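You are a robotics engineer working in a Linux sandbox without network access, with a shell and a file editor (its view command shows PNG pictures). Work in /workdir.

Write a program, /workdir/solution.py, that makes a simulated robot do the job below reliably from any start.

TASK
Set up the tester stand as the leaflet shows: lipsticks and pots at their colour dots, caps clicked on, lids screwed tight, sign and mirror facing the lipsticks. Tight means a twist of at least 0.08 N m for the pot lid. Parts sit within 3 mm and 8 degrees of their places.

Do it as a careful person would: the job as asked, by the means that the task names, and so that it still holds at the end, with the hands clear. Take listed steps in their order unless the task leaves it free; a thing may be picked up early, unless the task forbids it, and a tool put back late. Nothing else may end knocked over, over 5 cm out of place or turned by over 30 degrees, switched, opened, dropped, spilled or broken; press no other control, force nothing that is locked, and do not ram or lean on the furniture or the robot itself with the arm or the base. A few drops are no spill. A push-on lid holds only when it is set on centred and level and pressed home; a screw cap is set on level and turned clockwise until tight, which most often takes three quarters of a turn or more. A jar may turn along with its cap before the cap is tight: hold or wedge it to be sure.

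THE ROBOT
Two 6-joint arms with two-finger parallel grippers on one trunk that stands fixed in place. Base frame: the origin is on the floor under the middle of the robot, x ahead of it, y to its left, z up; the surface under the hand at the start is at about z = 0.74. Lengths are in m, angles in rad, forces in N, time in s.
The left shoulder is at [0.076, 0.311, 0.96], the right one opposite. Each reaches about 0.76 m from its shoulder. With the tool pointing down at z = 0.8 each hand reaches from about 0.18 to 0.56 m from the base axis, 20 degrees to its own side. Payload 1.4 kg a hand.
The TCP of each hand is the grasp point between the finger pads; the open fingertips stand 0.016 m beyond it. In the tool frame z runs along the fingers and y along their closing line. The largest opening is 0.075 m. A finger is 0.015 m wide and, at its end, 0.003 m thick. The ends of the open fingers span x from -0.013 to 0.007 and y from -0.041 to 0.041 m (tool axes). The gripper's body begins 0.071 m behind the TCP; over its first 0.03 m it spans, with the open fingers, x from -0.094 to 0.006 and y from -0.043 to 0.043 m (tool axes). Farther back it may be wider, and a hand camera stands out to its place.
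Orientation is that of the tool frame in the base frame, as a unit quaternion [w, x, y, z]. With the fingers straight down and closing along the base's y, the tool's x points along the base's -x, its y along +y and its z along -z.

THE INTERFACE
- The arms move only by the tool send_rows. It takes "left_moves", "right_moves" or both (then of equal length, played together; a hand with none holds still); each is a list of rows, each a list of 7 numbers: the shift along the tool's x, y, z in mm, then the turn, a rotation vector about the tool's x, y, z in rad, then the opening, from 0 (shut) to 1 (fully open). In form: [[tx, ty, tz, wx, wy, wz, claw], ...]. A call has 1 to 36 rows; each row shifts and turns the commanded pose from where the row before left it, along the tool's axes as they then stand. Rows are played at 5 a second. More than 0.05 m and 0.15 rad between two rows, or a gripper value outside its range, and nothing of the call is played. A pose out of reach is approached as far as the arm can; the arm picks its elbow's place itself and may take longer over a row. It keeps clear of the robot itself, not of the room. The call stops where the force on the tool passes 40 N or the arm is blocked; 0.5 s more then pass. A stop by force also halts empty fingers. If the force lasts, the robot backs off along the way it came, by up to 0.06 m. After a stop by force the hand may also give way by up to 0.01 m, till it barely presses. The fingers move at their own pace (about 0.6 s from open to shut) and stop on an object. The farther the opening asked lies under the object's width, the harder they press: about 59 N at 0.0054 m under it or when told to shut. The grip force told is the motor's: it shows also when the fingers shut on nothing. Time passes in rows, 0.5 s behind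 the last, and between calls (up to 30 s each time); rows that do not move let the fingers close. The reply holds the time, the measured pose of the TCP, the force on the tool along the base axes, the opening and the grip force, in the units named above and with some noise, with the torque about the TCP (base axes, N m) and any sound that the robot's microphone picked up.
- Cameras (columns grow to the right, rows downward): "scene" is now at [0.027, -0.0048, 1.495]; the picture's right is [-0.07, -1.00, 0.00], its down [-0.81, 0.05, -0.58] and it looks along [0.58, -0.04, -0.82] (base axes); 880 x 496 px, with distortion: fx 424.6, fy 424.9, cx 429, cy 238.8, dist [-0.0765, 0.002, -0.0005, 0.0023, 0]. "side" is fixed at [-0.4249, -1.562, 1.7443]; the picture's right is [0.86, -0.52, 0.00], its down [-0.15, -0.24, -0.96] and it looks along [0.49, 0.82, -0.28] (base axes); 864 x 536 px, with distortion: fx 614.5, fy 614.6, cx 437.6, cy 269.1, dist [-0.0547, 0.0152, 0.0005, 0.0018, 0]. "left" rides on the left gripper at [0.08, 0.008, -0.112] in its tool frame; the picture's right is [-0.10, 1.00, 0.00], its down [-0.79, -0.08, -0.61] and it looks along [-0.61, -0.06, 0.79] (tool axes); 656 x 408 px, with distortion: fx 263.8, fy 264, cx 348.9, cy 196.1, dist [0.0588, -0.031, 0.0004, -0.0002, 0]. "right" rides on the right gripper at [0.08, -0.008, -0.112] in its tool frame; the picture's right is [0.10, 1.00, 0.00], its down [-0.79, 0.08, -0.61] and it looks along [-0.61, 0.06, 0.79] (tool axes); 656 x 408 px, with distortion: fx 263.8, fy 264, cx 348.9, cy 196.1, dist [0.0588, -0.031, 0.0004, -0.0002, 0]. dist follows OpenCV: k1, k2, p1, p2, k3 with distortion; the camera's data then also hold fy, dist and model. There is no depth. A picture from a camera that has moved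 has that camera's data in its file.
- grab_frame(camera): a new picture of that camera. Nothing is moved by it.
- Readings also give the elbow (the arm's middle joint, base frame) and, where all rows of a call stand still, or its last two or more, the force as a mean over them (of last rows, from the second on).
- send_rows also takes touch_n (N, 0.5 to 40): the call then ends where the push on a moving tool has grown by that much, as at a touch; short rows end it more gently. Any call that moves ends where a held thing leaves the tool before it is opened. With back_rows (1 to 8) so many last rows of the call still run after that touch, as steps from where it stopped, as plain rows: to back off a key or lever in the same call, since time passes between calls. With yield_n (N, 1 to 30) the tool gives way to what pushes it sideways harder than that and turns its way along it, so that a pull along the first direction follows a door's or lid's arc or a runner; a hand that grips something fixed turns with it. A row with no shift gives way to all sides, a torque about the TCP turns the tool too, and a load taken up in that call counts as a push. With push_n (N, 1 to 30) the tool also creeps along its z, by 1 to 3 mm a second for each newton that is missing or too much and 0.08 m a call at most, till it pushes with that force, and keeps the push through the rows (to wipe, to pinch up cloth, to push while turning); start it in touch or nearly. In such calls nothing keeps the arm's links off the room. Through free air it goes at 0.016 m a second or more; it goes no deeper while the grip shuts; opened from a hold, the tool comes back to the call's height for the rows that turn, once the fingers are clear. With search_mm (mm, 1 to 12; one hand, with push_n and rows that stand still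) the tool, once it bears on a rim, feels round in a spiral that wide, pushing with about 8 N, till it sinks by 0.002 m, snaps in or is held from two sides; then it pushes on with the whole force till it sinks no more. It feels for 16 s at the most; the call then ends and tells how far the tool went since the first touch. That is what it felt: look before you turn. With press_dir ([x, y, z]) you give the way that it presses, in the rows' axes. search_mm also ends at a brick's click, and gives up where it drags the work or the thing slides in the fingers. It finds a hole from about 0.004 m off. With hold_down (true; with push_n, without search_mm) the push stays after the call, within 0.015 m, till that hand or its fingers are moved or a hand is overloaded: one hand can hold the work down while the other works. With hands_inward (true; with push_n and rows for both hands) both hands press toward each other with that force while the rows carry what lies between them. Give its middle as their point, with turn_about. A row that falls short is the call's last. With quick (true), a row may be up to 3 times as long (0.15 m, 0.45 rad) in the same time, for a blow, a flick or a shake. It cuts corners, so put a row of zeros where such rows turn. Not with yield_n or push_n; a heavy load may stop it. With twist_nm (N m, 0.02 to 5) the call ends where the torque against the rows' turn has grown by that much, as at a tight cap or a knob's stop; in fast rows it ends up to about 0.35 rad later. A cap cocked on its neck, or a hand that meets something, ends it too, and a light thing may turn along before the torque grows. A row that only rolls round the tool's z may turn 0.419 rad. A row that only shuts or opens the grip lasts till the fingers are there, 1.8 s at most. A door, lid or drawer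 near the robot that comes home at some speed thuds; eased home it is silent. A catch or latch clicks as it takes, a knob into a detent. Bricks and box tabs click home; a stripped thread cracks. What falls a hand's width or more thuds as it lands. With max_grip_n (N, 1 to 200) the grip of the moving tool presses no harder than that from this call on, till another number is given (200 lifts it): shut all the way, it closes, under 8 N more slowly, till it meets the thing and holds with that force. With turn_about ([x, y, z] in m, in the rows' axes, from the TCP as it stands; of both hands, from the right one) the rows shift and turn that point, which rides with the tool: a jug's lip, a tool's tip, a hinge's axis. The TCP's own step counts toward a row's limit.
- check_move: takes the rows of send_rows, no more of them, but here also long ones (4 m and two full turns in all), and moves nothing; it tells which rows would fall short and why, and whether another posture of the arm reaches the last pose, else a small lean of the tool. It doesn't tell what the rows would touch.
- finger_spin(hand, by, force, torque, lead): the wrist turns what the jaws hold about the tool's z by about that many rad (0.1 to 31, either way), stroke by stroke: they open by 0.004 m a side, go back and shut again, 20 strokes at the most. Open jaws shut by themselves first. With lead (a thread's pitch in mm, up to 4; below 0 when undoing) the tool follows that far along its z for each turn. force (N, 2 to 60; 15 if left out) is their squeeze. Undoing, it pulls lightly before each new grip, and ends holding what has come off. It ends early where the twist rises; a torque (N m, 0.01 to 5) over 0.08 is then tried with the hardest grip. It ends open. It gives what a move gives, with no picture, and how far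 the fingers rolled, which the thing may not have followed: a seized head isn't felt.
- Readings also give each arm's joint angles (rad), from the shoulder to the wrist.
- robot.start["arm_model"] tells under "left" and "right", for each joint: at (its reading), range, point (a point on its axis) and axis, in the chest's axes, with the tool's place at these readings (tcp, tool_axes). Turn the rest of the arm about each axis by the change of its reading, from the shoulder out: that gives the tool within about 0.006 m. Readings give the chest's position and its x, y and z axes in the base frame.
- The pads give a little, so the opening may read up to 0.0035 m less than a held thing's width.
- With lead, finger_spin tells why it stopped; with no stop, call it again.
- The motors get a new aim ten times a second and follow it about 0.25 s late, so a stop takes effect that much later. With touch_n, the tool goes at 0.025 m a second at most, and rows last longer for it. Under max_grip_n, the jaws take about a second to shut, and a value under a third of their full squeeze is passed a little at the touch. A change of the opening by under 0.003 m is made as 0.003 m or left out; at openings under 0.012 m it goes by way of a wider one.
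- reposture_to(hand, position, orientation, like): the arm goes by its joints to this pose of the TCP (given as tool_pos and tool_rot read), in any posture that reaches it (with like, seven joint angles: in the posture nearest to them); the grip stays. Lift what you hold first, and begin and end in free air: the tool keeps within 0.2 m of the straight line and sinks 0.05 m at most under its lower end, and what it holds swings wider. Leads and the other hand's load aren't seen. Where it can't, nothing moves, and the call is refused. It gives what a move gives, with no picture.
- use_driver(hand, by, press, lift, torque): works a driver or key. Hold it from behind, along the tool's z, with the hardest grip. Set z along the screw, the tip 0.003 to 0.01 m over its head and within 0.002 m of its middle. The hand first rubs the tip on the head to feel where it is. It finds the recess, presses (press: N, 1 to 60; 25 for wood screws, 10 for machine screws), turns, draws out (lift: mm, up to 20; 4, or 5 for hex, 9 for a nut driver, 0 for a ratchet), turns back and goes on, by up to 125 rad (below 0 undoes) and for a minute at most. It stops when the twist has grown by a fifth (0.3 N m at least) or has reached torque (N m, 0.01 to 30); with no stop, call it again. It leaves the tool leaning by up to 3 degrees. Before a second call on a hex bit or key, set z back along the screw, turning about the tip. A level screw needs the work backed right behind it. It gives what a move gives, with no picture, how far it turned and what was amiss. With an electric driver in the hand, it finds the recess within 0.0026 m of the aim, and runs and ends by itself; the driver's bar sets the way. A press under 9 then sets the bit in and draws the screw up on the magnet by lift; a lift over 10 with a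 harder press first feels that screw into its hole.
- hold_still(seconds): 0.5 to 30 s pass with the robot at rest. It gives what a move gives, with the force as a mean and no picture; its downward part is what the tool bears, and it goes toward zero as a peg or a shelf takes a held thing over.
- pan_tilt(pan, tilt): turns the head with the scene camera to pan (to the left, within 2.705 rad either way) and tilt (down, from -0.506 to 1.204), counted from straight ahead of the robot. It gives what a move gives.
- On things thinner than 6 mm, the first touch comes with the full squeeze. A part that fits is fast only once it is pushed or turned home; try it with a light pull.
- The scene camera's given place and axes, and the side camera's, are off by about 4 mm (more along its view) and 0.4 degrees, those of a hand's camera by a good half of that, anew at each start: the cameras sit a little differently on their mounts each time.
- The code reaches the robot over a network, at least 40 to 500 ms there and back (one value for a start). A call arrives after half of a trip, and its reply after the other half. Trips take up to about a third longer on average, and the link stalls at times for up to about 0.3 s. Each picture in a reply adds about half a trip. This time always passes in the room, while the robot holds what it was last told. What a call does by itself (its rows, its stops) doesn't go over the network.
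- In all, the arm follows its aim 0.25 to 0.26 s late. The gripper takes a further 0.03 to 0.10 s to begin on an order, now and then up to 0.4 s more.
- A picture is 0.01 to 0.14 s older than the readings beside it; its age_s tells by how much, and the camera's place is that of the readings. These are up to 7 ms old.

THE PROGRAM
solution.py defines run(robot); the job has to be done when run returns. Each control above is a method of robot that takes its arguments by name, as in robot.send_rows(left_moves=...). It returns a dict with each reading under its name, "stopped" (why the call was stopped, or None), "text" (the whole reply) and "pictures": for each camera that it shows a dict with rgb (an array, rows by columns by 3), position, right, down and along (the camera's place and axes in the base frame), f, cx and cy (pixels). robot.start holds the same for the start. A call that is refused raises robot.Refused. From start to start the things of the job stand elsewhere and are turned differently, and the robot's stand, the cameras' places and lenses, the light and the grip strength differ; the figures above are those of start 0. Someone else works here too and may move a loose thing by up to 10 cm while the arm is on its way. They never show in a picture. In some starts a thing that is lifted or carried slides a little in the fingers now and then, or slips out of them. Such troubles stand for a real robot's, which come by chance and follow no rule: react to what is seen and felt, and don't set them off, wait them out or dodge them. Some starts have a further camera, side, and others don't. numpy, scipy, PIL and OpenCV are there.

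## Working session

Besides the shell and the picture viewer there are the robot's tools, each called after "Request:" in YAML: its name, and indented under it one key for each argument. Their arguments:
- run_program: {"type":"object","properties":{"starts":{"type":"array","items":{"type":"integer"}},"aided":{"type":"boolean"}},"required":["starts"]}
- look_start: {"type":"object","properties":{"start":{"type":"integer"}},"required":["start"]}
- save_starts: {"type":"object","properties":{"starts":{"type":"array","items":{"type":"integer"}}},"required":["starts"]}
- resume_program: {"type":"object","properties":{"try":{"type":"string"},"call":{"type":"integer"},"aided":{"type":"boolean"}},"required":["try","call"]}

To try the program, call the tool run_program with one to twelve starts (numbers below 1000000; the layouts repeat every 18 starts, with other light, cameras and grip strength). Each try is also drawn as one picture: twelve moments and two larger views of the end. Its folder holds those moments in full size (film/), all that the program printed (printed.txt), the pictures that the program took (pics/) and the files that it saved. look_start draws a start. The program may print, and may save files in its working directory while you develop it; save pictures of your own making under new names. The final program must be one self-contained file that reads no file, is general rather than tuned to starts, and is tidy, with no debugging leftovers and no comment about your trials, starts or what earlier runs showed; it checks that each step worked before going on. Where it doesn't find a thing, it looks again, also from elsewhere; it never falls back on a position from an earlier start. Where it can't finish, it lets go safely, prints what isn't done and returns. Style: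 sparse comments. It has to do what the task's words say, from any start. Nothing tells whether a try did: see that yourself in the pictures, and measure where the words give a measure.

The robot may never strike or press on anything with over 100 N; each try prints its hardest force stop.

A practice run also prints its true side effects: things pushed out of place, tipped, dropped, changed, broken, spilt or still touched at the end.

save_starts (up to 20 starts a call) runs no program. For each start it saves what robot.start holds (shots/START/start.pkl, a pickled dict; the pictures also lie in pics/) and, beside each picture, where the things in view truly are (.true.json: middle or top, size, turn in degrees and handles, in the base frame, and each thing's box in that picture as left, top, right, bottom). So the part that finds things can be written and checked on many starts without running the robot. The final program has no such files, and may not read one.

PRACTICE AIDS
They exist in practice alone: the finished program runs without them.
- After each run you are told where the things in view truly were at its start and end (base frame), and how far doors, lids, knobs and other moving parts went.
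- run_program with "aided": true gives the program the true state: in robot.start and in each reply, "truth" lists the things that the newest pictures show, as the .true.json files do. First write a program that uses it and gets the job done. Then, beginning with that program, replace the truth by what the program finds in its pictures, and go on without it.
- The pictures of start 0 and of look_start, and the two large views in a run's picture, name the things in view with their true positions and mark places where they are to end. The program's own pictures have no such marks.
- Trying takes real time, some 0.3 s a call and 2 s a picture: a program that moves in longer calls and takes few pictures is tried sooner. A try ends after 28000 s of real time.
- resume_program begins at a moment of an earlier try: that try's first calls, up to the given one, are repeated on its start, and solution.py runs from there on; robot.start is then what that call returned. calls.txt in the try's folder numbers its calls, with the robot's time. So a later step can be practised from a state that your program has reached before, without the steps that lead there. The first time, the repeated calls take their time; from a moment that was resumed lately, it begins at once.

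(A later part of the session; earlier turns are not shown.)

```bash
cd /workdir; cat src/g_kinds.py src/h_cell.py
```

```text
# ---------------------------------------------------------------- the parts and their places

class Kind:
    """A sort of part. Holds are pairs of height and width in mm; only the first serves to seat it."""

    def __init__(self, name, shape, hand, holds, squeeze, lean, clue=None, tilts=None, count=1):
        self.name, self.shape, self.hand, self.holds, self.squeeze = name, shape, hand, holds, squeeze
        self.lean, self.clue, self.tilts, self.count = lean, clue, tilts, count


POTS = [Kind(shade + " pot", pot(shade), "right", [(23, 35.6), (12, 35.6), (34, 29)], 30, 30, (shade, [0.025], None), (0, 90, 180))
        for shade in ("green", "yellow", "blue")]
LIDS = Kind("lid", LID, "right", [(10, 34.6), (4, 34.6), (0.5, 34.6)], 20, 0, ("gold", [0.016], None), (0, 90), 3)
SWAB_CUP = Kind("swab cup", CUP, "right", [(36, 32.8), (26, 32.8), (44, 32.8), (13, 32.8)], 30, 30, ("copper", [0.027], None),
                (0, 50, 90))
LIPSTICKS = [Kind(shade + " lipstick", lipstick(shade), "left", [(23, 18.6), (15, 18.6), (39, 14.6)], 20, 30,
                  ("gold", [0.013, 0.042], shade), (0, 30, 60, 90))
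             for shade in ("red", "orange", "pink", "purple", "brown")]
CAPS = Kind("cap", CAP, "left", [(28, 20), (20, 20), (35, 20)], 14, 20, ("clear", [0.017, 0.049], None), (0, 90, 180), 5)
THE_MIRROR = Kind("mirror", MIRROR, "right", [], 8, 30)
THE_SIGN = Kind("sign", SIGN, "left", [], 8, 30)
KINDS = [THE_MIRROR, THE_SIGN, *POTS, SWAB_CUP, LIDS, *(LIPSTICKS[i] for i in (0, 2, 3, 1, 4)), CAPS]
LEAST_SCORE = 0.3
# what is fixed on the mats, in their own frames: the plates' holders and the lipsticks' hoops
HOLDERS = {THE_SIGN: (0, (0, 0.089, 0.006)), THE_MIRROR: (1, (0.044, 0.089, 0.006))}
HOOPS = np.array([(25, -36, 6), (-25, -36, 6), (75, -96, 6), (0, -96, 6), (-75, -96, 6)]) * MM


def kinds_for(arm):
    return [kind for kind in KINDS if kind.hand == arm.name]


class Seat:
    """A place in the stand's frame, with the height at which a part's foot first meets it."""

    def __init__(self, kind, x, y, floor, rim, beneath=None):
        self.kind, self.beneath = kind, beneath
        self.T, self.depth = frame(np.array([x, y, floor]) * MM), (rim - floor) * MM

    def reach(self, grasp):
        """How deep the part goes in before the fingers have to let go."""
        return self.depth if self.beneath else min(self.depth, grasp.height - 9 * MM)


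HOLE_FLOOR, SLOT_FLOOR = 10, 20
POT_SEATS = [Seat(kind, x, POCKET_Y, DECK, POCKET_TOP) for kind, x in zip(POTS, POCKETS)]
LIPSTICK_SEATS = [Seat(kind, x, HOLE_Y, HOLE_FLOOR, STEP_TOP) for kind, x in zip(LIPSTICKS, HOLES)]
STEPS = [POT_SEATS,
         [Seat(LIDS, x, POCKET_Y, DECK + 28.6, DECK + 35.6, seat) for x, seat in zip(POCKETS, POT_SEATS)],
         [Seat(SWAB_CUP, RING, POCKET_Y, DECK, POCKET_TOP)],
         LIPSTICK_SEATS,
         [Seat(CAPS, x, HOLE_Y, HOLE_FLOOR + 30, HOLE_FLOOR + 68, seat) for x, seat in zip(HOLES, LIPSTICK_SEATS)],
         [Seat(THE_MIRROR, 86, SLOT_Y, SLOT_FLOOR, RAIL_TOP)],
         [Seat(THE_SIGN, -48, SLOT_Y, SLOT_FLOOR, RAIL_TOP)]]
SPARE_SLOT = Seat(THE_MIRROR, -20, SLOT_Y, SLOT_FLOOR, RAIL_TOP)


class Part:
    def __init__(self, kind, T, seat=None):
        self.kind, self.shape, self.T, self.seat = kind, kind.shape, T, seat

    def middle(self):
        return apply(self.T, self.shape.middle)

    def sits_in(self, seat, stand):
        off = inv(stand @ seat.T) @ self.T
        return seat.kind is self.kind is not CAPS and norm(apply(off, self.shape.middle) - self.shape.middle) < 0.004 and off[2, 2] > 0.985

    def solid(self):
        return solid(self.T, np.maximum(self.shape.size, (0, 0.01, 0)), self.shape.round)

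    def hide(self, view):
        view.hide(apply(self.T, self.shape.hull), 1)


class Table:
    """What is known of the things on the table."""

    def __init__(self, stand):
        self.stand, self.parts, self.failures, self.handy, self.margin = stand, [], [], {}, 2 * MM

    def see_fixtures(self, view):
        self.mats = find_mats(view)
        bins = [find_fixture(view, BIN, apply(mat, np.array([x, -0.035, 0])), 0.008)[0]
                for mat, x in zip(self.mats, (-0.241, 0.241))]
        self.leaflet = find_fixture(view, LEAFLET, (self.mats[0] + self.mats[1])[:2, 3] / 2 + (0.24, 0), 0.07,
                                    np.radians(30), (-0.08, -0.04, 0, 0.04, 0.08))[0]
        self.fixed = [ROBOT_PLATE, block((-0.21, 0, 0), (0.21, 0.1, 0.3), self.leaflet)]
        self.fixed += [solid(T, BIN.size + (0.004, 0.004, 0.004)) for T in bins]
        self.fixed += [solid(self.mats[0] @ frame(at), (0.029, 0.029, 0.008), True) for at in HOOPS]
        self.fixed += [solid(self.holder(kind), (0.8 * kind.shape.size[0], 0.02, 0.012)) for kind in HOLDERS]

    def place_stand(self, T):
        T = flattened(T)
        for part in self.parts:
            if part.seat:
                part.T = T @ inv(self.stand) @ part.T
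        self.stand = T

    def obstacles(self, *without):
        boxes = [block(low, high, self.stand) for low, high in STAND_OUTLINE]
        return self.fixed + boxes + [part.solid() for part in self.parts if part not in without]

    def loose(self, kind):
        return [part for part in self.parts if part.kind is kind and part.seat in (None, SPARE_SLOT)]

    def sitter(self, seat):
        return next((part for part in self.parts if part.seat is seat), None)

    def missing(self, kind):
        return kind.count - sum(part.kind is kind for part in self.parts)

    def holder(self, kind):
        mat, at = HOLDERS[kind]
        return self.mats[mat] @ frame(at)

    def failed_at(self, T, turn=0.4):
        """How often a try has failed with the tool near this pose."""
        return sum(norm((T - F)[:3, 3]) < 0.035 and norm(rotvec(T[:3, :3].T @ F[:3, :3])) <= turn for F in self.failures)

    def identify(self, views, kinds, perched=False):
        """Finds the loose parts of these kinds anew; or the missing ones, which may be perched on something."""
        views, before = [view.copy() for view in views], self.parts
        self.parts = [part for part in self.parts if perched or part.seat or part.kind not in kinds]
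        for part, view in itertools.product(self.parts, views):
            if part.kind is not THE_SIGN and (perched or part.seat or part.kind is THE_MIRROR):
                part.hide(view)
        for kind in filter(self.missing, kinds):
            wanted = self.missing(kind)
            for view in views if kind is CAPS else ():
                self.hide_bright(view, perched)
            if kind in HOLDERS:
                found = [find_plate(kind.shape, views, T, 0.012) for T in [self.holder(kind)] + [part.T for part in before if part.kind is kind]]
            else:
                spots = likely_spots(views, kind.clue, self.fixed if perched else self.obstacles(), 3 * wanted + 1, perched)
                found = [search(kind.shape, views, self.mats, spot, kind.tilts, perched) for spot in spots]
            if perched: print("perched", kind.name, [(round(score, 2), T is not None and apply(T, kind.shape.middle).round(3)) for score, T in found])
            found = [(score * 0.8 ** self.failed_at(T, np.pi), T) for score, T in found if score > LEAST_SCORE]
            for score, T in sorted(found, key=lambda pair: -pair[0]):
                core = apply(T, np.outer((0.3, 0.5, 0.7, 0.9), kind.shape.size * EZ))
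                if score < LEAST_SCORE and not perched and kind not in HOLDERS:
                    break
                if wanted and clearance(core, [part.solid() for part in self.parts] if perched else self.obstacles()) > 0.002:
                    wanted -= 1
                    self.parts.append(Part(kind, T))
                    print("found", kind.name, round(score, 2), self.parts[-1].middle(), T[:3, 2].round(2))
                    for view in views if kind is not THE_SIGN else ():
                        self.parts[-1].hide(view)

    def hide_bright(self, view, keep_stand):
        """Hides what a clear cap could be mistaken for."""
        for at in HOOPS:
            view.hide(apply(self.mats[0], round_edge(at / MM + 7 * EZ, 14, 1, 12)[:, :3]), 1)
        if not keep_stand:
            view.hide(apply(self.stand, STAND.hull), 1)
        view.hide(apply(self.leaflet, LEAFLET.hull), 1)
        for part in self.parts:
            part.hide(view)

    def around(self, part):
        """The obstacles other than the part and what it sits on or bears."""
        return self.obstacles(*(other for other in self.parts if norm((other.middle() - part.middle())[:2]) < 0.008))

    def in_sight(self, part, eye):
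        points = apply(part.T, part.shape.middle + np.outer((-0.3, 0, 0.3, 0.45), part.shape.size * EZ))
        return 1 - screened(points, eye, self.around(part)).mean()

    def unhidden(self, view, part):
        """The view without what stands before the part."""
        view, eye, reach = view.copy(), view.T[:3, 3], norm(part.shape.size) / 2 + 0.02
        across = unit(np.cross(part.middle() - eye, view.T[:3, 1]))
        points = part.middle() + lattice(reach, reach / 16)[:, :2] @ (across, unit(np.cross(part.middle() - eye, across)))
        radius = int(view.f[0] * reach / 16 / norm(part.middle() - eye)) + 1
        for u, v in view.project(points)[screened(points, eye, self.around(part))].astype(int).tolist():
            cv2.circle(view.free, (u, v), radius, 0, -1)
        return view

    def freedom(self, part):
        R, middle = part.T[:3, :3], part.middle()
        if middle[2] - part.shape.height(R) > level(self.mats, middle) + 0.004:
            return PERCHED
        return LEANING if norm(rotvec(levelled(part.shape, R) @ R.T)) > 0.12 else RESTING

    def spot(self, part, views):
        """Finds the part anew near where it was. A single view may only confirm its pose."""
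        views, shape = [self.unhidden(view, part) for view in views], part.shape
        if part.kind in HOLDERS:
            score, T = find_plate(shape, views, part.T, 0.012)
            print("spot plate", round(score, 2), (T - part.T)[:3, 3])
        else:
            centre, freedom = part.middle(), self.freedom(part)
            R = part.T[:3, :3] if freedom else levelled(shape, part.T[:3, :3])
            for step in (0.003, 0.002, 0.001):
                score, centre, R, _ = climb(shape, views, self.mats, centre, R, step, freedom)
            T, other = posed(shape, centre, R), search(shape, views, self.mats, centre, part.kind.tilts)
            if len(views) == 1 and (freedom == PERCHED or other[0] > score + 0.05 or norm(centre - part.middle()) > 0.006):
                return False
            if len(views) > 1 and (freedom == PERCHED or max(score, other[0]) < 0.4):
                other = max(other, search(shape, views, self.mats, centre, (), True), key=lambda found: found[0])
            print("spot", len(views), part.kind.name, round(score, 2), round(other[0], 2), (centre - part.middle()) * 1e3, freedom)
            score, T = other if other[0] > score + 0.04 else (score, T)
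        if score < LEAST_SCORE * (1.1 if len(views) == 1 else 0.7):
            return False
        part.T = T
        return True

    def sharpen(self, part, view):
        """Fits the part's edges where enough of it shows; tells whether it seems to be there still."""
        view = self.unhidden(view, part)
        shown = part.shape.match(view, part.T[:3, :3], part.middle()[None], 0)[1][0]
        lean = 0.05 if self.freedom(part) else 0.008
        ray = unit(part.middle() - view.T[:3, 3])
        slope = np.clip(0.25 * ray[:2] / max(-ray[2], 0.1), -1.5, 1.5)
        T, score = fit_shape(part.shape, view, part.T, np.eye(3), (0.004, 0.004, 0.001), (lean, lean, 0.1), slope)
        print("sharpen", round(score, 2), round(shown, 2), (apply(T, part.shape.middle) - part.middle()) * 1e3)
        if shown > 0.35 and score > 0.7 * LEAST_SCORE:
            sunk = level(self.mats, part.middle()) - apply(T, part.shape.hull)[:, 2].min()
            part.T = shifted(T, max(sunk - 1 * MM, 0) * EZ)
        return shown < 0.35 or score > 0.45 * LEAST_SCORE


# ---------------------------------------------------------------- moving and looking

SAFE = TABLE + 0.135
LOOSE = (0.05, 0.05, 0.05, 0.2, 0.2, 0.2)
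# azimuth from the arm's own direction, tilt, roll (degrees), distance, place along the stand
SIGHTS = ((0, 10, 0, 0.16, 0), (0, 10, 55, 0.13, 0.05), (25, 25, -40, 0.13, -0.05), (-25, 25, -70, 0.13, 0.04),
          (0, 35, 20, 0.17, -0.03))
# place ahead of the mat's middle and outward from it, azimuth
SURVEY = ((-0.24, 0, 0), (-0.1, 0.04, 25), (-0.08, -0.08, -20), (0.02, -0.07, 20), (0.03, 0.06, -25))
# further places, ahead of the robot and toward the arm's side
OUTSKIRTS = ((0.26, 0.45), (0.22, 0.17), (0.2, -0.05), (0.36, -0.22), (0.48, -0.02), (0.6, 0.02), (0.72, 0.15), (0.72, 0.35))


class Cell:
    """The robot, moving over the table and looking at it."""

    def __init__(self, robot):
        self.robot = robot
        self.arms = {name: Arm(robot, name) for name in ("left", "right")}
        self.active, self.table, self.attempt, self.head = None, None, None, np.eye(4)
        self.stands, self.sightings = [], {arm: [] for arm in self.arms.values()}
        self.rolls = {arm: itertools.cycle((0, 0.8, -0.8)) for arm in self.arms.values()}

    def outline(self, arm):
        points = hand_points(arm.opening)
        return np.vstack([points, apply(arm.hold, arm.held.shape.hull)]) if arm.held else points

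    def raised(self, arm, T, height):
        """Joints for T lifted until hand and load are this high."""
        for _ in range(2):
            q = arm.nearest(shifted(T, max(0, height - apply(T, self.outline(arm))[:, 2].min()) * EZ))
            T = arm.model(q, 0)
        return q

    def route(self, arm, T):
        """Joint targets for the lowest way to T that passes well over everything."""
        goal = arm.nearest(T)
        obstacles, points = self.table.obstacles(arm.held) if self.table else [], self.outline(arm)
        options = []
        for height in TABLE + np.array([0.06, 0.085, 0.11, 0.135, 0.17] if self.table else [0.17]):
            up, over = self.raised(arm, arm.pose(), height), self.raised(arm, T, height)
            count = int(np.abs(over - up).max() / 0.25) + 1
            across = [self.raised(arm, arm.model(up + (over - up) * i / count, 0), height) for i in range(1, count)]
            way = [up, *across, over]
            gap = min(clearance(apply(arm.model(a + (b - a) * t, 0), points), obstacles, 0.018)
                      for a, b in zip(way, way[1:]) for t in (0, 0.25, 0.5, 0.75, 1))
            options.append((gap, way))
            if gap >= 0.018:
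                break
        path = [arm.q]
        for q in max(options, key=lambda option: option[0])[1] + [goal]:
            if np.abs(q - path[-1]).max() > 0.012:
                path.append(q)
        return path[1:-1] + [goal]

    def travel(self, arm, T):
        if self.active not in (None, arm):
            self.park(self.active)
        self.active = arm
        if arm.calls > 8:
            arm.anchor()
        stopped = arm.drive(self.route(arm, T), FAST)
        if stopped:
            raise Setback("the arm was stopped on its way: " + stopped)

    def park(self, arm):
        self.active = arm
        self.travel(arm, frame((0.24, -0.52 * arm.side, 0.97), pointing(-0.8 * arm.side, 0.1)))
        self.active = None

    def overview(self):
        if self.active:
            self.park(self.active)
        view = View(self.robot.grab_frame(camera="scene")["pictures"]["scene"])
        view.T = self.head @ view.T
        return view

    def locate_stand(self):
        for pan, tilt in ((-0.08, 1.0), (0.1, 1.1), (-0.25, 0.9)):
            if pan != -0.08 or not self.table:
                self.robot.pan_tilt(pan=pan, tilt=tilt)
            view = self.overview()
            T = find_stand(view)
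            if T is None:
                continue
            if not self.table:
                self.head = flattened(T) @ inv(T)
                view.T = self.head @ view.T
                self.table = Table(flattened(T))
            self.table.place_stand(T)
            self.table.see_fixtures(view)
            return view
        raise Setback("the stand is not to be seen")

    def facing(self, arm, target, azimuth=0.0, tilt=0.0, roll=0.0, distance=0.13):
        """A reachable pose from which the hand camera sees the target clear of the fingers."""
        radial = heading(target - arm.base)
        for more in np.radians(np.arange(0, 50, 5)):
            R = pointing(radial + azimuth, tilt + more, roll)
            T = frame(target - R[:, 2] * distance, R)
            T = shifted(T, max(0, SAFE - apply(T, self.outline(arm))[:, 2].min()) * EZ)
            q = arm.joints(T)
            if q is not None and min(arm.room(q), clearance(apply(T, self.outline(arm)), self.table.obstacles())) > 0.015:
                return T
        return None

    def look_round(self, arm, part, views):
        """Adds two clear views of the part from sides that differ from those of the views at hand."""
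        poses = [self.facing(arm, part.middle(), azimuth, tilt, roll, 0.1)
                 for azimuth, tilt, roll in itertools.product((-0.5, 0, 0.5), (0, 0.5), (-1.5, -0.7, 0, 0.7, 1.5))]
        eyes = [(T, (T @ arm.mount)[:3, 3]) for T in poses if T is not None]

        def merit(eye):
            ray = unit(eye - part.middle())
            novelty = min(norm(ray - unit(view.T[:3, 3] - part.middle())) for view in views)
            return 2 * self.table.in_sight(part, eye) + min(novelty, 0.7) + 0.5 * ray[2]

        for _ in range(2 * bool(eyes)):
            self.travel(arm, max(eyes, key=lambda pair: merit(pair[1]))[0])
            views = views + [arm.look()]
        return views

    def sight_fingers(self, arm):
        self.travel(arm, frame((0.3, -0.25 * arm.side, 0.93), pointing(0, -0.15)))
        view = arm.look()
        seen, H, share = fit_fingers(view)
        if share > 0.6:
            self.sightings[arm].append(sighting(None, view, seen, H, (2e-4, 2e-4, 2e-4, 5e-3, 5e-3, 5e-3)))

    def sight_stand(self, arm, sights):
        """Looks at the stand from several sides and calibrates the arm on it."""
        stand, sightings, seen_count = self.table.stand, self.sightings[arm], 0
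        self.stands.append(stand)
        for azimuth, tilt, roll, distance, along in sights:
            T = self.facing(arm, apply(stand, np.array([along, 0, 0.03])), *np.radians((azimuth, tilt, roll)), distance)
            if T is None:
                continue
            self.travel(arm, T)
            view = arm.look()
            for slide in (24, 55) if len(sightings) > 2 else (55,):
                seen, H, share = fit_stand(view, stand, LOOSE, slide)
                if share > 0.6:
                    sightings.append(sighting(len(self.stands) - 1, view, seen, H, (3e-4,) * 3 + (1e-3,) * 3))
                    misfit = calibrate(arm, sightings, self.stands)
                    print(arm.name, round(share, 2), (untwist(inv(stand) @ seen) * 1e3).round(1), misfit.round(0))
                    seen_count += misfit[-1] < 15
                    break
        return seen_count

    def scan(self, arm, sights):
        """Views of these places, with the hand rolled differently from one scan to the next."""
        roll, views = next(self.rolls[arm]), []
        arm.opening = OPEN
        for k, (x, y, azimuth) in enumerate(sights):
            T = self.facing(arm, np.array([x, y, TABLE + 0.01]), np.radians(azimuth) * arm.side, roll=roll * (-1) ** k, distance=0.15)
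            if T is not None:
                self.travel(arm, T)
                views.append(arm.look())
        return views

    def survey(self, arm, overview, sights=()):
        """Looks over the arm's side of the table and finds the parts that belong there anew; returns the views."""
        x, y = self.table.mats[arm.side > 0][:2, 3]
        views = [overview] + self.scan(arm, [(x + ahead, y - outward * arm.side, azimuth) for ahead, outward, azimuth in SURVEY] + list(sights))
        keep_views(views)
        self.table.identify(views, kinds_for(arm))
        return views

    def see_stand(self, view):
        """The stand's pose in this view's own terms."""
        view = view.copy()
        for part in self.table.parts:
            if (part.T[:3, 3] - view.T[:3, 3]) @ view.T[:3, 2] > 0.02:
                part.hide(view)
        for slide in (0, 12):
            T, _, share = fit_stand(view, self.table.stand, (0.004, 0.004, 0.002, 0.005, 0.005, 0.02), slide)
            if share > 0.55:
                print("stand", round(share, 2), (untwist(inv(self.table.stand) @ T) * 1e3).round(1))
                self.table.place_stand(T)
                return T
        raise Setback("the stand is not where it was")
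```

```bash
cd /workdir; cat src/m_job.py src/k_hand.py
```

```text
# ---------------------------------------------------------------- the job

class Job(Fitter):
    def __init__(self, robot):
        super().__init__(robot)
        self.tight, self.troubles, self.patience = set(), 0, 36

    def prepare(self):
        for arm in self.arms.values():
            arm.anchor()
            arm.opening = OPEN
            self.park(arm)
        view = self.locate_stand()
        for arm in self.arms.values():
            self.sight_fingers(arm)
            self.sight_stand(arm, SIGHTS)
            self.survey(arm, view)

    def shift_stand(self, goal):
        plans = [plan for arm in self.arms.values() if (plan := plan_shift(self.table, arm, goal))]
        if not plans:
            raise Setback("the stand is out of reach")
        cost, arm, path, grip, opening, width = min(plans, key=lambda plan: plan[0])
        print("stand grip", arm.name, cost, grip[:3, 3], np.degrees(np.arccos(-grip[2, 2])), width)
        arm.opening = opening
        self.travel(arm, shifted(path[0] @ grip, 0.03 * EZ))
        for height in (0.018, 0):
            arm.line(shifted(self.see_stand(arm.look()) @ grip, height * EZ))
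        self.see_stand(arm.look())
        try:
            if abs(arm.grip(0) - width) > 0.005:
                raise Setback("the grip missed the stand")
            arm.line(shifted(arm.pose(), 0.016 * EZ))
            arm.move([shifted(T @ grip, 0.018 * EZ) for T in path[1:]], 0.02)
        finally:
            self.descend(arm, arm.pose()[2, 3] - grip[2, 3] - TABLE)
            self.release(arm, opening)

    def bring_stand(self):
        goal = work_place(self.table)
        for tolerance in (0.012, 0.012, 0.015, 0.02, 0.02, 0.025):
            off = untwist(inv(goal) @ self.table.stand)
            print("stand off", off)
            if norm(off[:2]) < tolerance and abs(off[5]) < 0.12:
                break
            try:
                self.shift_stand(goal)
            except Setback as setback:
                print(setback)
            self.locate_stand()
        for arm in self.arms.values():
            self.sight_stand(arm, SIGHTS[:3])

    def shows_in(self, arm, seat):
        """Whether the cameras find the right part in the seat."""
        shape, fits = seat.kind.shape.sunk(-1 if seat.beneath else seat.depth), []
        if seat.kind in HOLDERS:
            view = self.locate_stand()
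            score = find_plate(shape, [view], self.table.stand @ seat.T, 0.006)[0]
            print("seated", seat.kind.name, round(score, 2))
            return score > 0.33
        for view in self.look_round(arm, Part(seat.kind, self.table.stand @ seat.T), [arm.look()]):
            with contextlib.suppress(Setback):
                part = Part(seat.kind, self.see_stand(view) @ seat.T)
                seen, score = fit_shape(shape, self.table.unhidden(view, part), part.T, np.eye(3), (0.0014, 0.0014, 0.01), (0.02,) * 3)
                print("seated", part.kind.name, round(score, 2), ((seen - part.T)[:3, 3] * 1e3).round(1), seen[:2, 2].round(3))
                fits += [(score, (seen - part.T)[2, 3])] if score else []
        score, rise = np.median(fits or [(0, 0)], 0)
        return score > 0.27 and rise < (0.009 if seat.beneath else 0.0045)

    def fit(self, arm, seat, spin):
        """Brings the held part into the seat; as long as it stays in the hand, a setback is tried again."""
        way = {LIDS: self.start_thread, CAPS: self.press_on, THE_SIGN: self.slot_in, THE_MIRROR: self.slot_in}
        for tries_left in (1, 0):
            try:
                return way.get(seat.kind, self.insert)(arm, seat, spin)
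            except Setback as setback:
                print("SETBACK in fit:", setback)
                if not tries_left or not self.holds_on(arm):
                    raise
                self.locate_stand()

    def place(self, arm, part, seat, plan):
        """Moves the part to its seat, or to where it can be taken better."""
        _, grasp, goal, final = self.take(arm, part, seat, plan)
        self.attempt = goal @ grasp.square
        if not final:
            return self.set_down(arm, goal)
        spin = heading((inv(self.table.stand @ seat.T) @ goal)[:3, 0])
        self.fit(arm, seat, spin)
        self.release(arm, round(grasp.width + 0.009, 3))
        part.T, part.seat = self.table.stand @ seat.T @ upright(0, 0, 0, spin), seat
        if not seat.beneath and not self.shows_in(arm, seat):
            part.seat = None
            raise Setback("the %s is not in its seat" % part.kind.name)

    def bring(self, arm, part, seat, plan):
        for _ in range(5):
            print("=====", seat.kind.name, arm.name, "call", len(self.robot.log) - 1, self.robot.clock)
            self.place(arm, part, seat, plan)
            plan = not part.seat and Planner(self.table, arm, part).plan(seat)
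            if not plan:
                break

    def choose(self, seats):
        """The arm, part, seat and plan of the easiest move toward one of these seats."""
        best = None
        for arm in sorted(self.arms.values(), key=lambda arm: arm.name != seats[0].kind.hand):
            for kind, seat in {seat.kind: seat for seat in seats[::-1]}.items():
                for part in sorted(self.table.loose(kind), key=lambda part: norm(part.middle() - arm.base)):
                    plan = Planner(self.table, arm, part).plan(seat)
                    if plan and (not best or plan[0] < best[3][0]):
                        best = arm, part, seat, plan
                    if best and best[3][0] < 1.2:
                        return best
            if best:
                return best
        return None

    def lost(self, seats):
        """The kinds of parts for these seats of which one is missing."""
        return [kind for kind in dict.fromkeys(seat.kind for seat in seats)
                if self.table.missing(kind) and not (kind is CAPS and self.table.loose(kind))]

    def look_again(self, seats):
        """Puts down what a hand still holds and finds the stand and the parts anew; a lost one in its seat, too, or anywhere."""
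        table, arm = self.table, self.arms[seats[0].kind.hand]
        sights = [(*hand.pose()[:2, 3], azimuth) for hand in self.arms.values() if hand.held for azimuth in (-20, 20)]
        for hand in self.arms.values():
            self.put_aside(hand)
        views = self.survey(arm, self.locate_stand(), sights)
        for seat in self.open_seats(seats):
            if seat.kind in self.lost(seats) and seat.kind is not CAPS and self.shows_in(arm, seat):
                table.parts.append(Part(seat.kind, table.stand @ seat.T, seat))
        if self.lost(seats):
            sights = [(*apply(table.stand, along * EX)[:2], azimuth) for along, azimuth in ((-0.1, -20), (-0.04, 20), (0.04, -20), (0.1, 20))]
            views += self.scan(arm, sights + [(x, -y * arm.side, 0) for x, y in OUTSKIRTS])
            keep_views(views)
            table.identify(views, kinds_for(arm))
            table.identify(views, self.lost(seats), True)
            for part, seat in itertools.product(table.parts, seats):
                if not part.seat and not table.sitter(seat) and part.sits_in(seat, table.stand):
                    part.T, part.seat = table.stand @ seat.T, seat

    def make_room(self, kind):
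        """The plate on this side may hide or hem in a part; once the lids are on, it can go to the sign's slot early."""
        seats = [SPARE_SLOT, *STEPS[-1]]
        if kind not in HOLDERS and len(self.tight) == LIDS.count and not any(map(self.table.sitter, seats + STEPS[-2])):
            if choice := self.choose([seat for seat in seats if seat.kind.hand == kind.hand]):
                self.bring(*choice)

    def open_seats(self, seats):
        return [seat for seat in seats if not self.table.sitter(seat) and (not seat.beneath or self.table.sitter(seat.beneath))]

    def loose_lids(self, seats):
        return [seat for seat in seats if seat.kind is LIDS and self.table.sitter(seat) and seat not in self.tight]

    def fill(self, seats):
        """Fills the seats, looking again after each setback, until troubles pile up without progress."""
        kind, self.troubles = seats[0].kind, 0
        unsure = kind is CAPS or bool(self.lost(seats))
        for _ in range(8 * len(seats) + 12):
            wanted, self.attempt = self.open_seats(seats), None
            if not wanted and not self.loose_lids(seats) or self.troubles > 9 or not self.patience:
                break
            self.table.margin = (2 if self.troubles < 4 else -2 if self.troubles < 6 else -5) * MM
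            try:
                if unsure:
                    if self.troubles > (3 if kind.hand == THE_MIRROR.hand else 7):
                        self.make_room(kind)
                    self.look_again(wanted or seats)
                    unsure = False
                    mark(self)
                elif lids := self.loose_lids(seats):
                    self.tighten(self.arms[kind.hand], lids[0])
                    self.tight.add(lids[0])
                elif choice := self.choose(wanted):
                    self.bring(*choice)
                    self.troubles = 0 if choice[1].seat else self.troubles + 1
                else:
                    self.troubles += 1
                    raise Setback("no %s is in sight and in reach" % wanted[0].kind.name)
            except Setback as setback:
                print("SETBACK", setback, "call", len(self.robot.log) - 1)
                self.table.failures += [] if self.attempt is None else [self.attempt]
                self.troubles, self.patience, unsure = self.troubles + 1, self.patience - 1, True
        self.clear_hands(self.put_aside)

    def undone(self):
        seats = [seat for step in STEPS for seat in step]
        if not self.table:
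            return ["everything"]
        return ([seat.kind.name + " not in place" for seat in seats if not self.table.sitter(seat)]
                + ["lid not tight"] * len(self.loose_lids(seats)))

    def clear_hands(self, *actions):
        for arm, action in itertools.product(self.arms.values(), actions):
            try:
                action(arm)
            except Setback as setback:
                print("While clearing the hands:", setback)


def run(robot):
    job = Job(robot)
    try:
        job.prepare()
        job.bring_stand()
        for seats in STEPS[:-2] * 2 + STEPS[-2:] * 2:
            mark(job)
            job.fill(seats)
    except (Setback, robot.Refused) as trouble:
        print("Had to stop:", trouble)
    job.clear_hands(job.put_aside, job.park)
    say("Not done: " + "; ".join(job.undone()) if job.undone() else "The tester stand is set up.")
# ---------------------------------------------------------------- picking up and setting down

class Hands(Cell):
    def descend(self, arm, depth, step=SLOW):
        if depth > 0:
            arm.line(shifted(arm.pose(), -depth * EZ), step)

    def release(self, arm, opening):
        """Takes the strain off the arm, opens the fingers and draws them back."""
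        arm.relax()
        arm.held = None
        arm.grip(opening)
        T = arm.pose()
        for back in (0.04, 0.028, 0.015):
            if arm.joints(shifted(T, way_out(T) * back)) is not None:
                return arm.line(shifted(T, way_out(T) * back))

    def see_hold(self, arm, first=False):
        """Looks how the part sits in the fingers; returns the view."""
        part, view = arm.held, arm.look()
        if part.kind not in HOLDERS and (first or part.kind is not CAPS):
            T, score = fit_shape(part.shape, view, view.tool @ arm.grasped, view.tool[:3, :3] @ arm.level,
                                 (0.004, 0.0003, 0.001), (0.004, 0.015, 0.004))
            print("hold", round(score, 2), (untwist(inv(view.tool) @ T @ inv(arm.hold)) * 1e3).round(1))
            arm.hold = inv(view.tool) @ T
        part.T = view.tool @ arm.hold
        return view

    def see_plate(self, arm):
        """Fits the outline of the held plate, which the camera sees edge on against the table."""
        view, pinch = arm.look(), frame(inv(arm.grasped)[:3, 3])
        T = find_held_plate(arm.held.shape, view, view.tool @ arm.grasped, pinch)
        edges, paints = arm.held.shape.outline(apply(inv(T), view.T[:3, 3]))
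        edges = edges[(paints >= 0) & view.sees(apply(T, edges[:, :3]))]
        edges = np.c_[edges[:, :3] - pinch[:3, 3], edges[:, 3:6], -edges[:, 6:]]
        seen, _, share = fit_edges([(view, edges)], T @ pinch, T @ pinch, firmness((0.0005, 0.0005, 0.0005, 0.015, 0.005, 0.015)),
                                   (4, 3, 2, 1.5))
        print("plate", round(share, 2), (untwist(inv(view.tool @ arm.grasped @ pinch) @ seen) * 1e3).round(1))
        arm.hold = inv(view.tool) @ seen @ inv(pinch)

    def inspect(self, arm, part, seat, plan, thorough):
        """Looks closely at the part, in doubt from several sides; returns the plan as it then stands."""
        arm.opening = OPEN
        T, before = part.T @ plan[1].G, part.T
        self.attempt, height = T, TABLE + (0.125 if part.kind in HOLDERS else 0.088)
        self.travel(arm, arm.model(self.raised(arm, shifted(T, way_out(T) * 0.02), height), 0))
        views = [arm.look()]
        if thorough or self.table.in_sight(part, views[0].T[:3, 3]) < 0.7 or not self.table.spot(part, views):
            if not self.table.spot(part, self.look_round(arm, part, views)):
                raise Setback("the %s is not where it was" % part.kind.name)
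        moved = untwist(inv(before) @ part.T)
        if norm(moved[:3]) > 0.003 or norm(moved[3:]) > 0.08 or arm.joints(part.T @ plan[1].G) is None:
            plan = Planner(self.table, arm, part).plan(seat)
        if not plan:
            raise Setback("the %s is out of reach" % part.kind.name)
        return plan

    def approach(self, arm, part, grasp, sure):
        """Brings the open fingers round the part; unless it is sure to be there, gives up where it does not show."""
        arm.opening = grasp.opening
        T = self.attempt = part.T @ grasp.G
        self.travel(arm, shifted(T, way_out(T) * 0.045))
        for back in (0.02, 0, 0.018, 0):
            if arm.line(shifted(part.T @ grasp.G, way_out(T) * back), learn=back > 0):
                raise Setback("the hand was stopped near the " + part.kind.name)
            if not self.table.sharpen(part, arm.look()) and not sure:
                print("NOTE doubt")
                return False
            miss = untwist(inv(arm.pose()) @ part.T @ grasp.G)
            if not back: print("miss", (miss * 1e3).round(1))
            if norm(miss[:3]) < 3 * MM:
                break
        return True

    def draw_plate(self, arm, T):
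        """Tips the plate toward the slant of the fingers as they close, and draws it out of its holder."""
        slant = T[:3, 2] * (1, 1, 0)
        arm.line(shifted(arm.pose(), -0.022 * slant), CREEP)
        arm.grip(0, THE_SIGN.squeeze)
        print("pinch", arm.width, (arm.pose() - T)[:3, 3], arm.force)
        for _ in range(2):
            arm.line(shifted(T, 0.032 * EZ - 0.04 * slant), CREEP)
            print("drawn", (arm.pose() - T)[:3, 3], arm.width, arm.force)
            if arm.pose()[2, 3] > T[2, 3] + 0.018:
                break

    def take(self, arm, part, seat, plan):
        """Grasps and lifts the part; returns the plan as it stands after a close look."""
        for thorough in (False, True):
            plan = self.inspect(arm, part, seat, plan, thorough)
            grasp = plan[1]
            print("take", part.kind.name, round(plan[0], 2), plan[3], "lean", np.degrees(np.arctan2(-grasp.square[2, 0], -grasp.square[2, 2])).round(), "skew", grasp.skew, grasp.opening, grasp.height)
            if self.approach(arm, part, grasp, thorough):
                break
        miss = untwist(inv(arm.pose()) @ part.T @ grasp.G)
        if part.kind in HOLDERS:
            self.draw_plate(arm, part.T @ grasp.G)
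        width = arm.grip(0, 200 if part.kind in HOLDERS else part.kind.squeeze)
        print("width", width, arm.reply[arm.name + "_gripper_force"])
        if not max(grasp.width - 0.0045, 0.0015) < width < grasp.width + (0.005 if grasp.width > 0.04 else 0.002):
            self.release(arm, grasp.opening)
            raise Setback("the grip missed the " + part.kind.name)
        part.seat, arm.held, arm.hold = None, part, twist(miss * (1, 0, 1, 0, 1, 0)) @ inv(grasp.square)
        up = unit(arm.pose()[2, :3] * (1, 0, 1))
        arm.grasped, arm.level = arm.hold, np.c_[np.cross(EY, up), EY, up]
        self.see_hold(arm, True)
        arm.line(shifted(arm.pose(), 0.018 * EZ), learn=True)
        return plan

    def holds_on(self, arm):
        return arm.held and arm.grip(0, arm.held.kind.squeeze) > 0.002

    def put_aside(self, arm):
        """Empties the hand; a part that it still holds is set down at a free spot, level as it is."""
        if self.holds_on(arm):
            part, R = arm.held, levelled(arm.held.shape, (arm.pose() @ arm.hold)[:3, :3])
            spot = Planner(self.table, arm, part).free_spots()[0]
            goals = [posed(part.shape, spot + part.shape.height(R) * EZ, rot(spin * EZ) @ R) for spin in SPINS]
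            self.set_down(arm, min(goals, key=lambda goal: awkwardness(arm, goal @ inv(arm.hold)) or 9))
        arm.held = None

    def set_down(self, arm, goal):
        part = arm.held
        self.travel(arm, shifted(goal, 0.018 * EZ) @ inv(arm.hold))
        arm.line(shifted(goal, -2.5 * MM * EZ) @ inv(arm.hold))
        print("down", (untwist(inv(goal) @ arm.pose() @ arm.hold) * 1e3).round(1))
        self.release(arm, round(arm.width + 0.013, 3))
        part.T = goal
```

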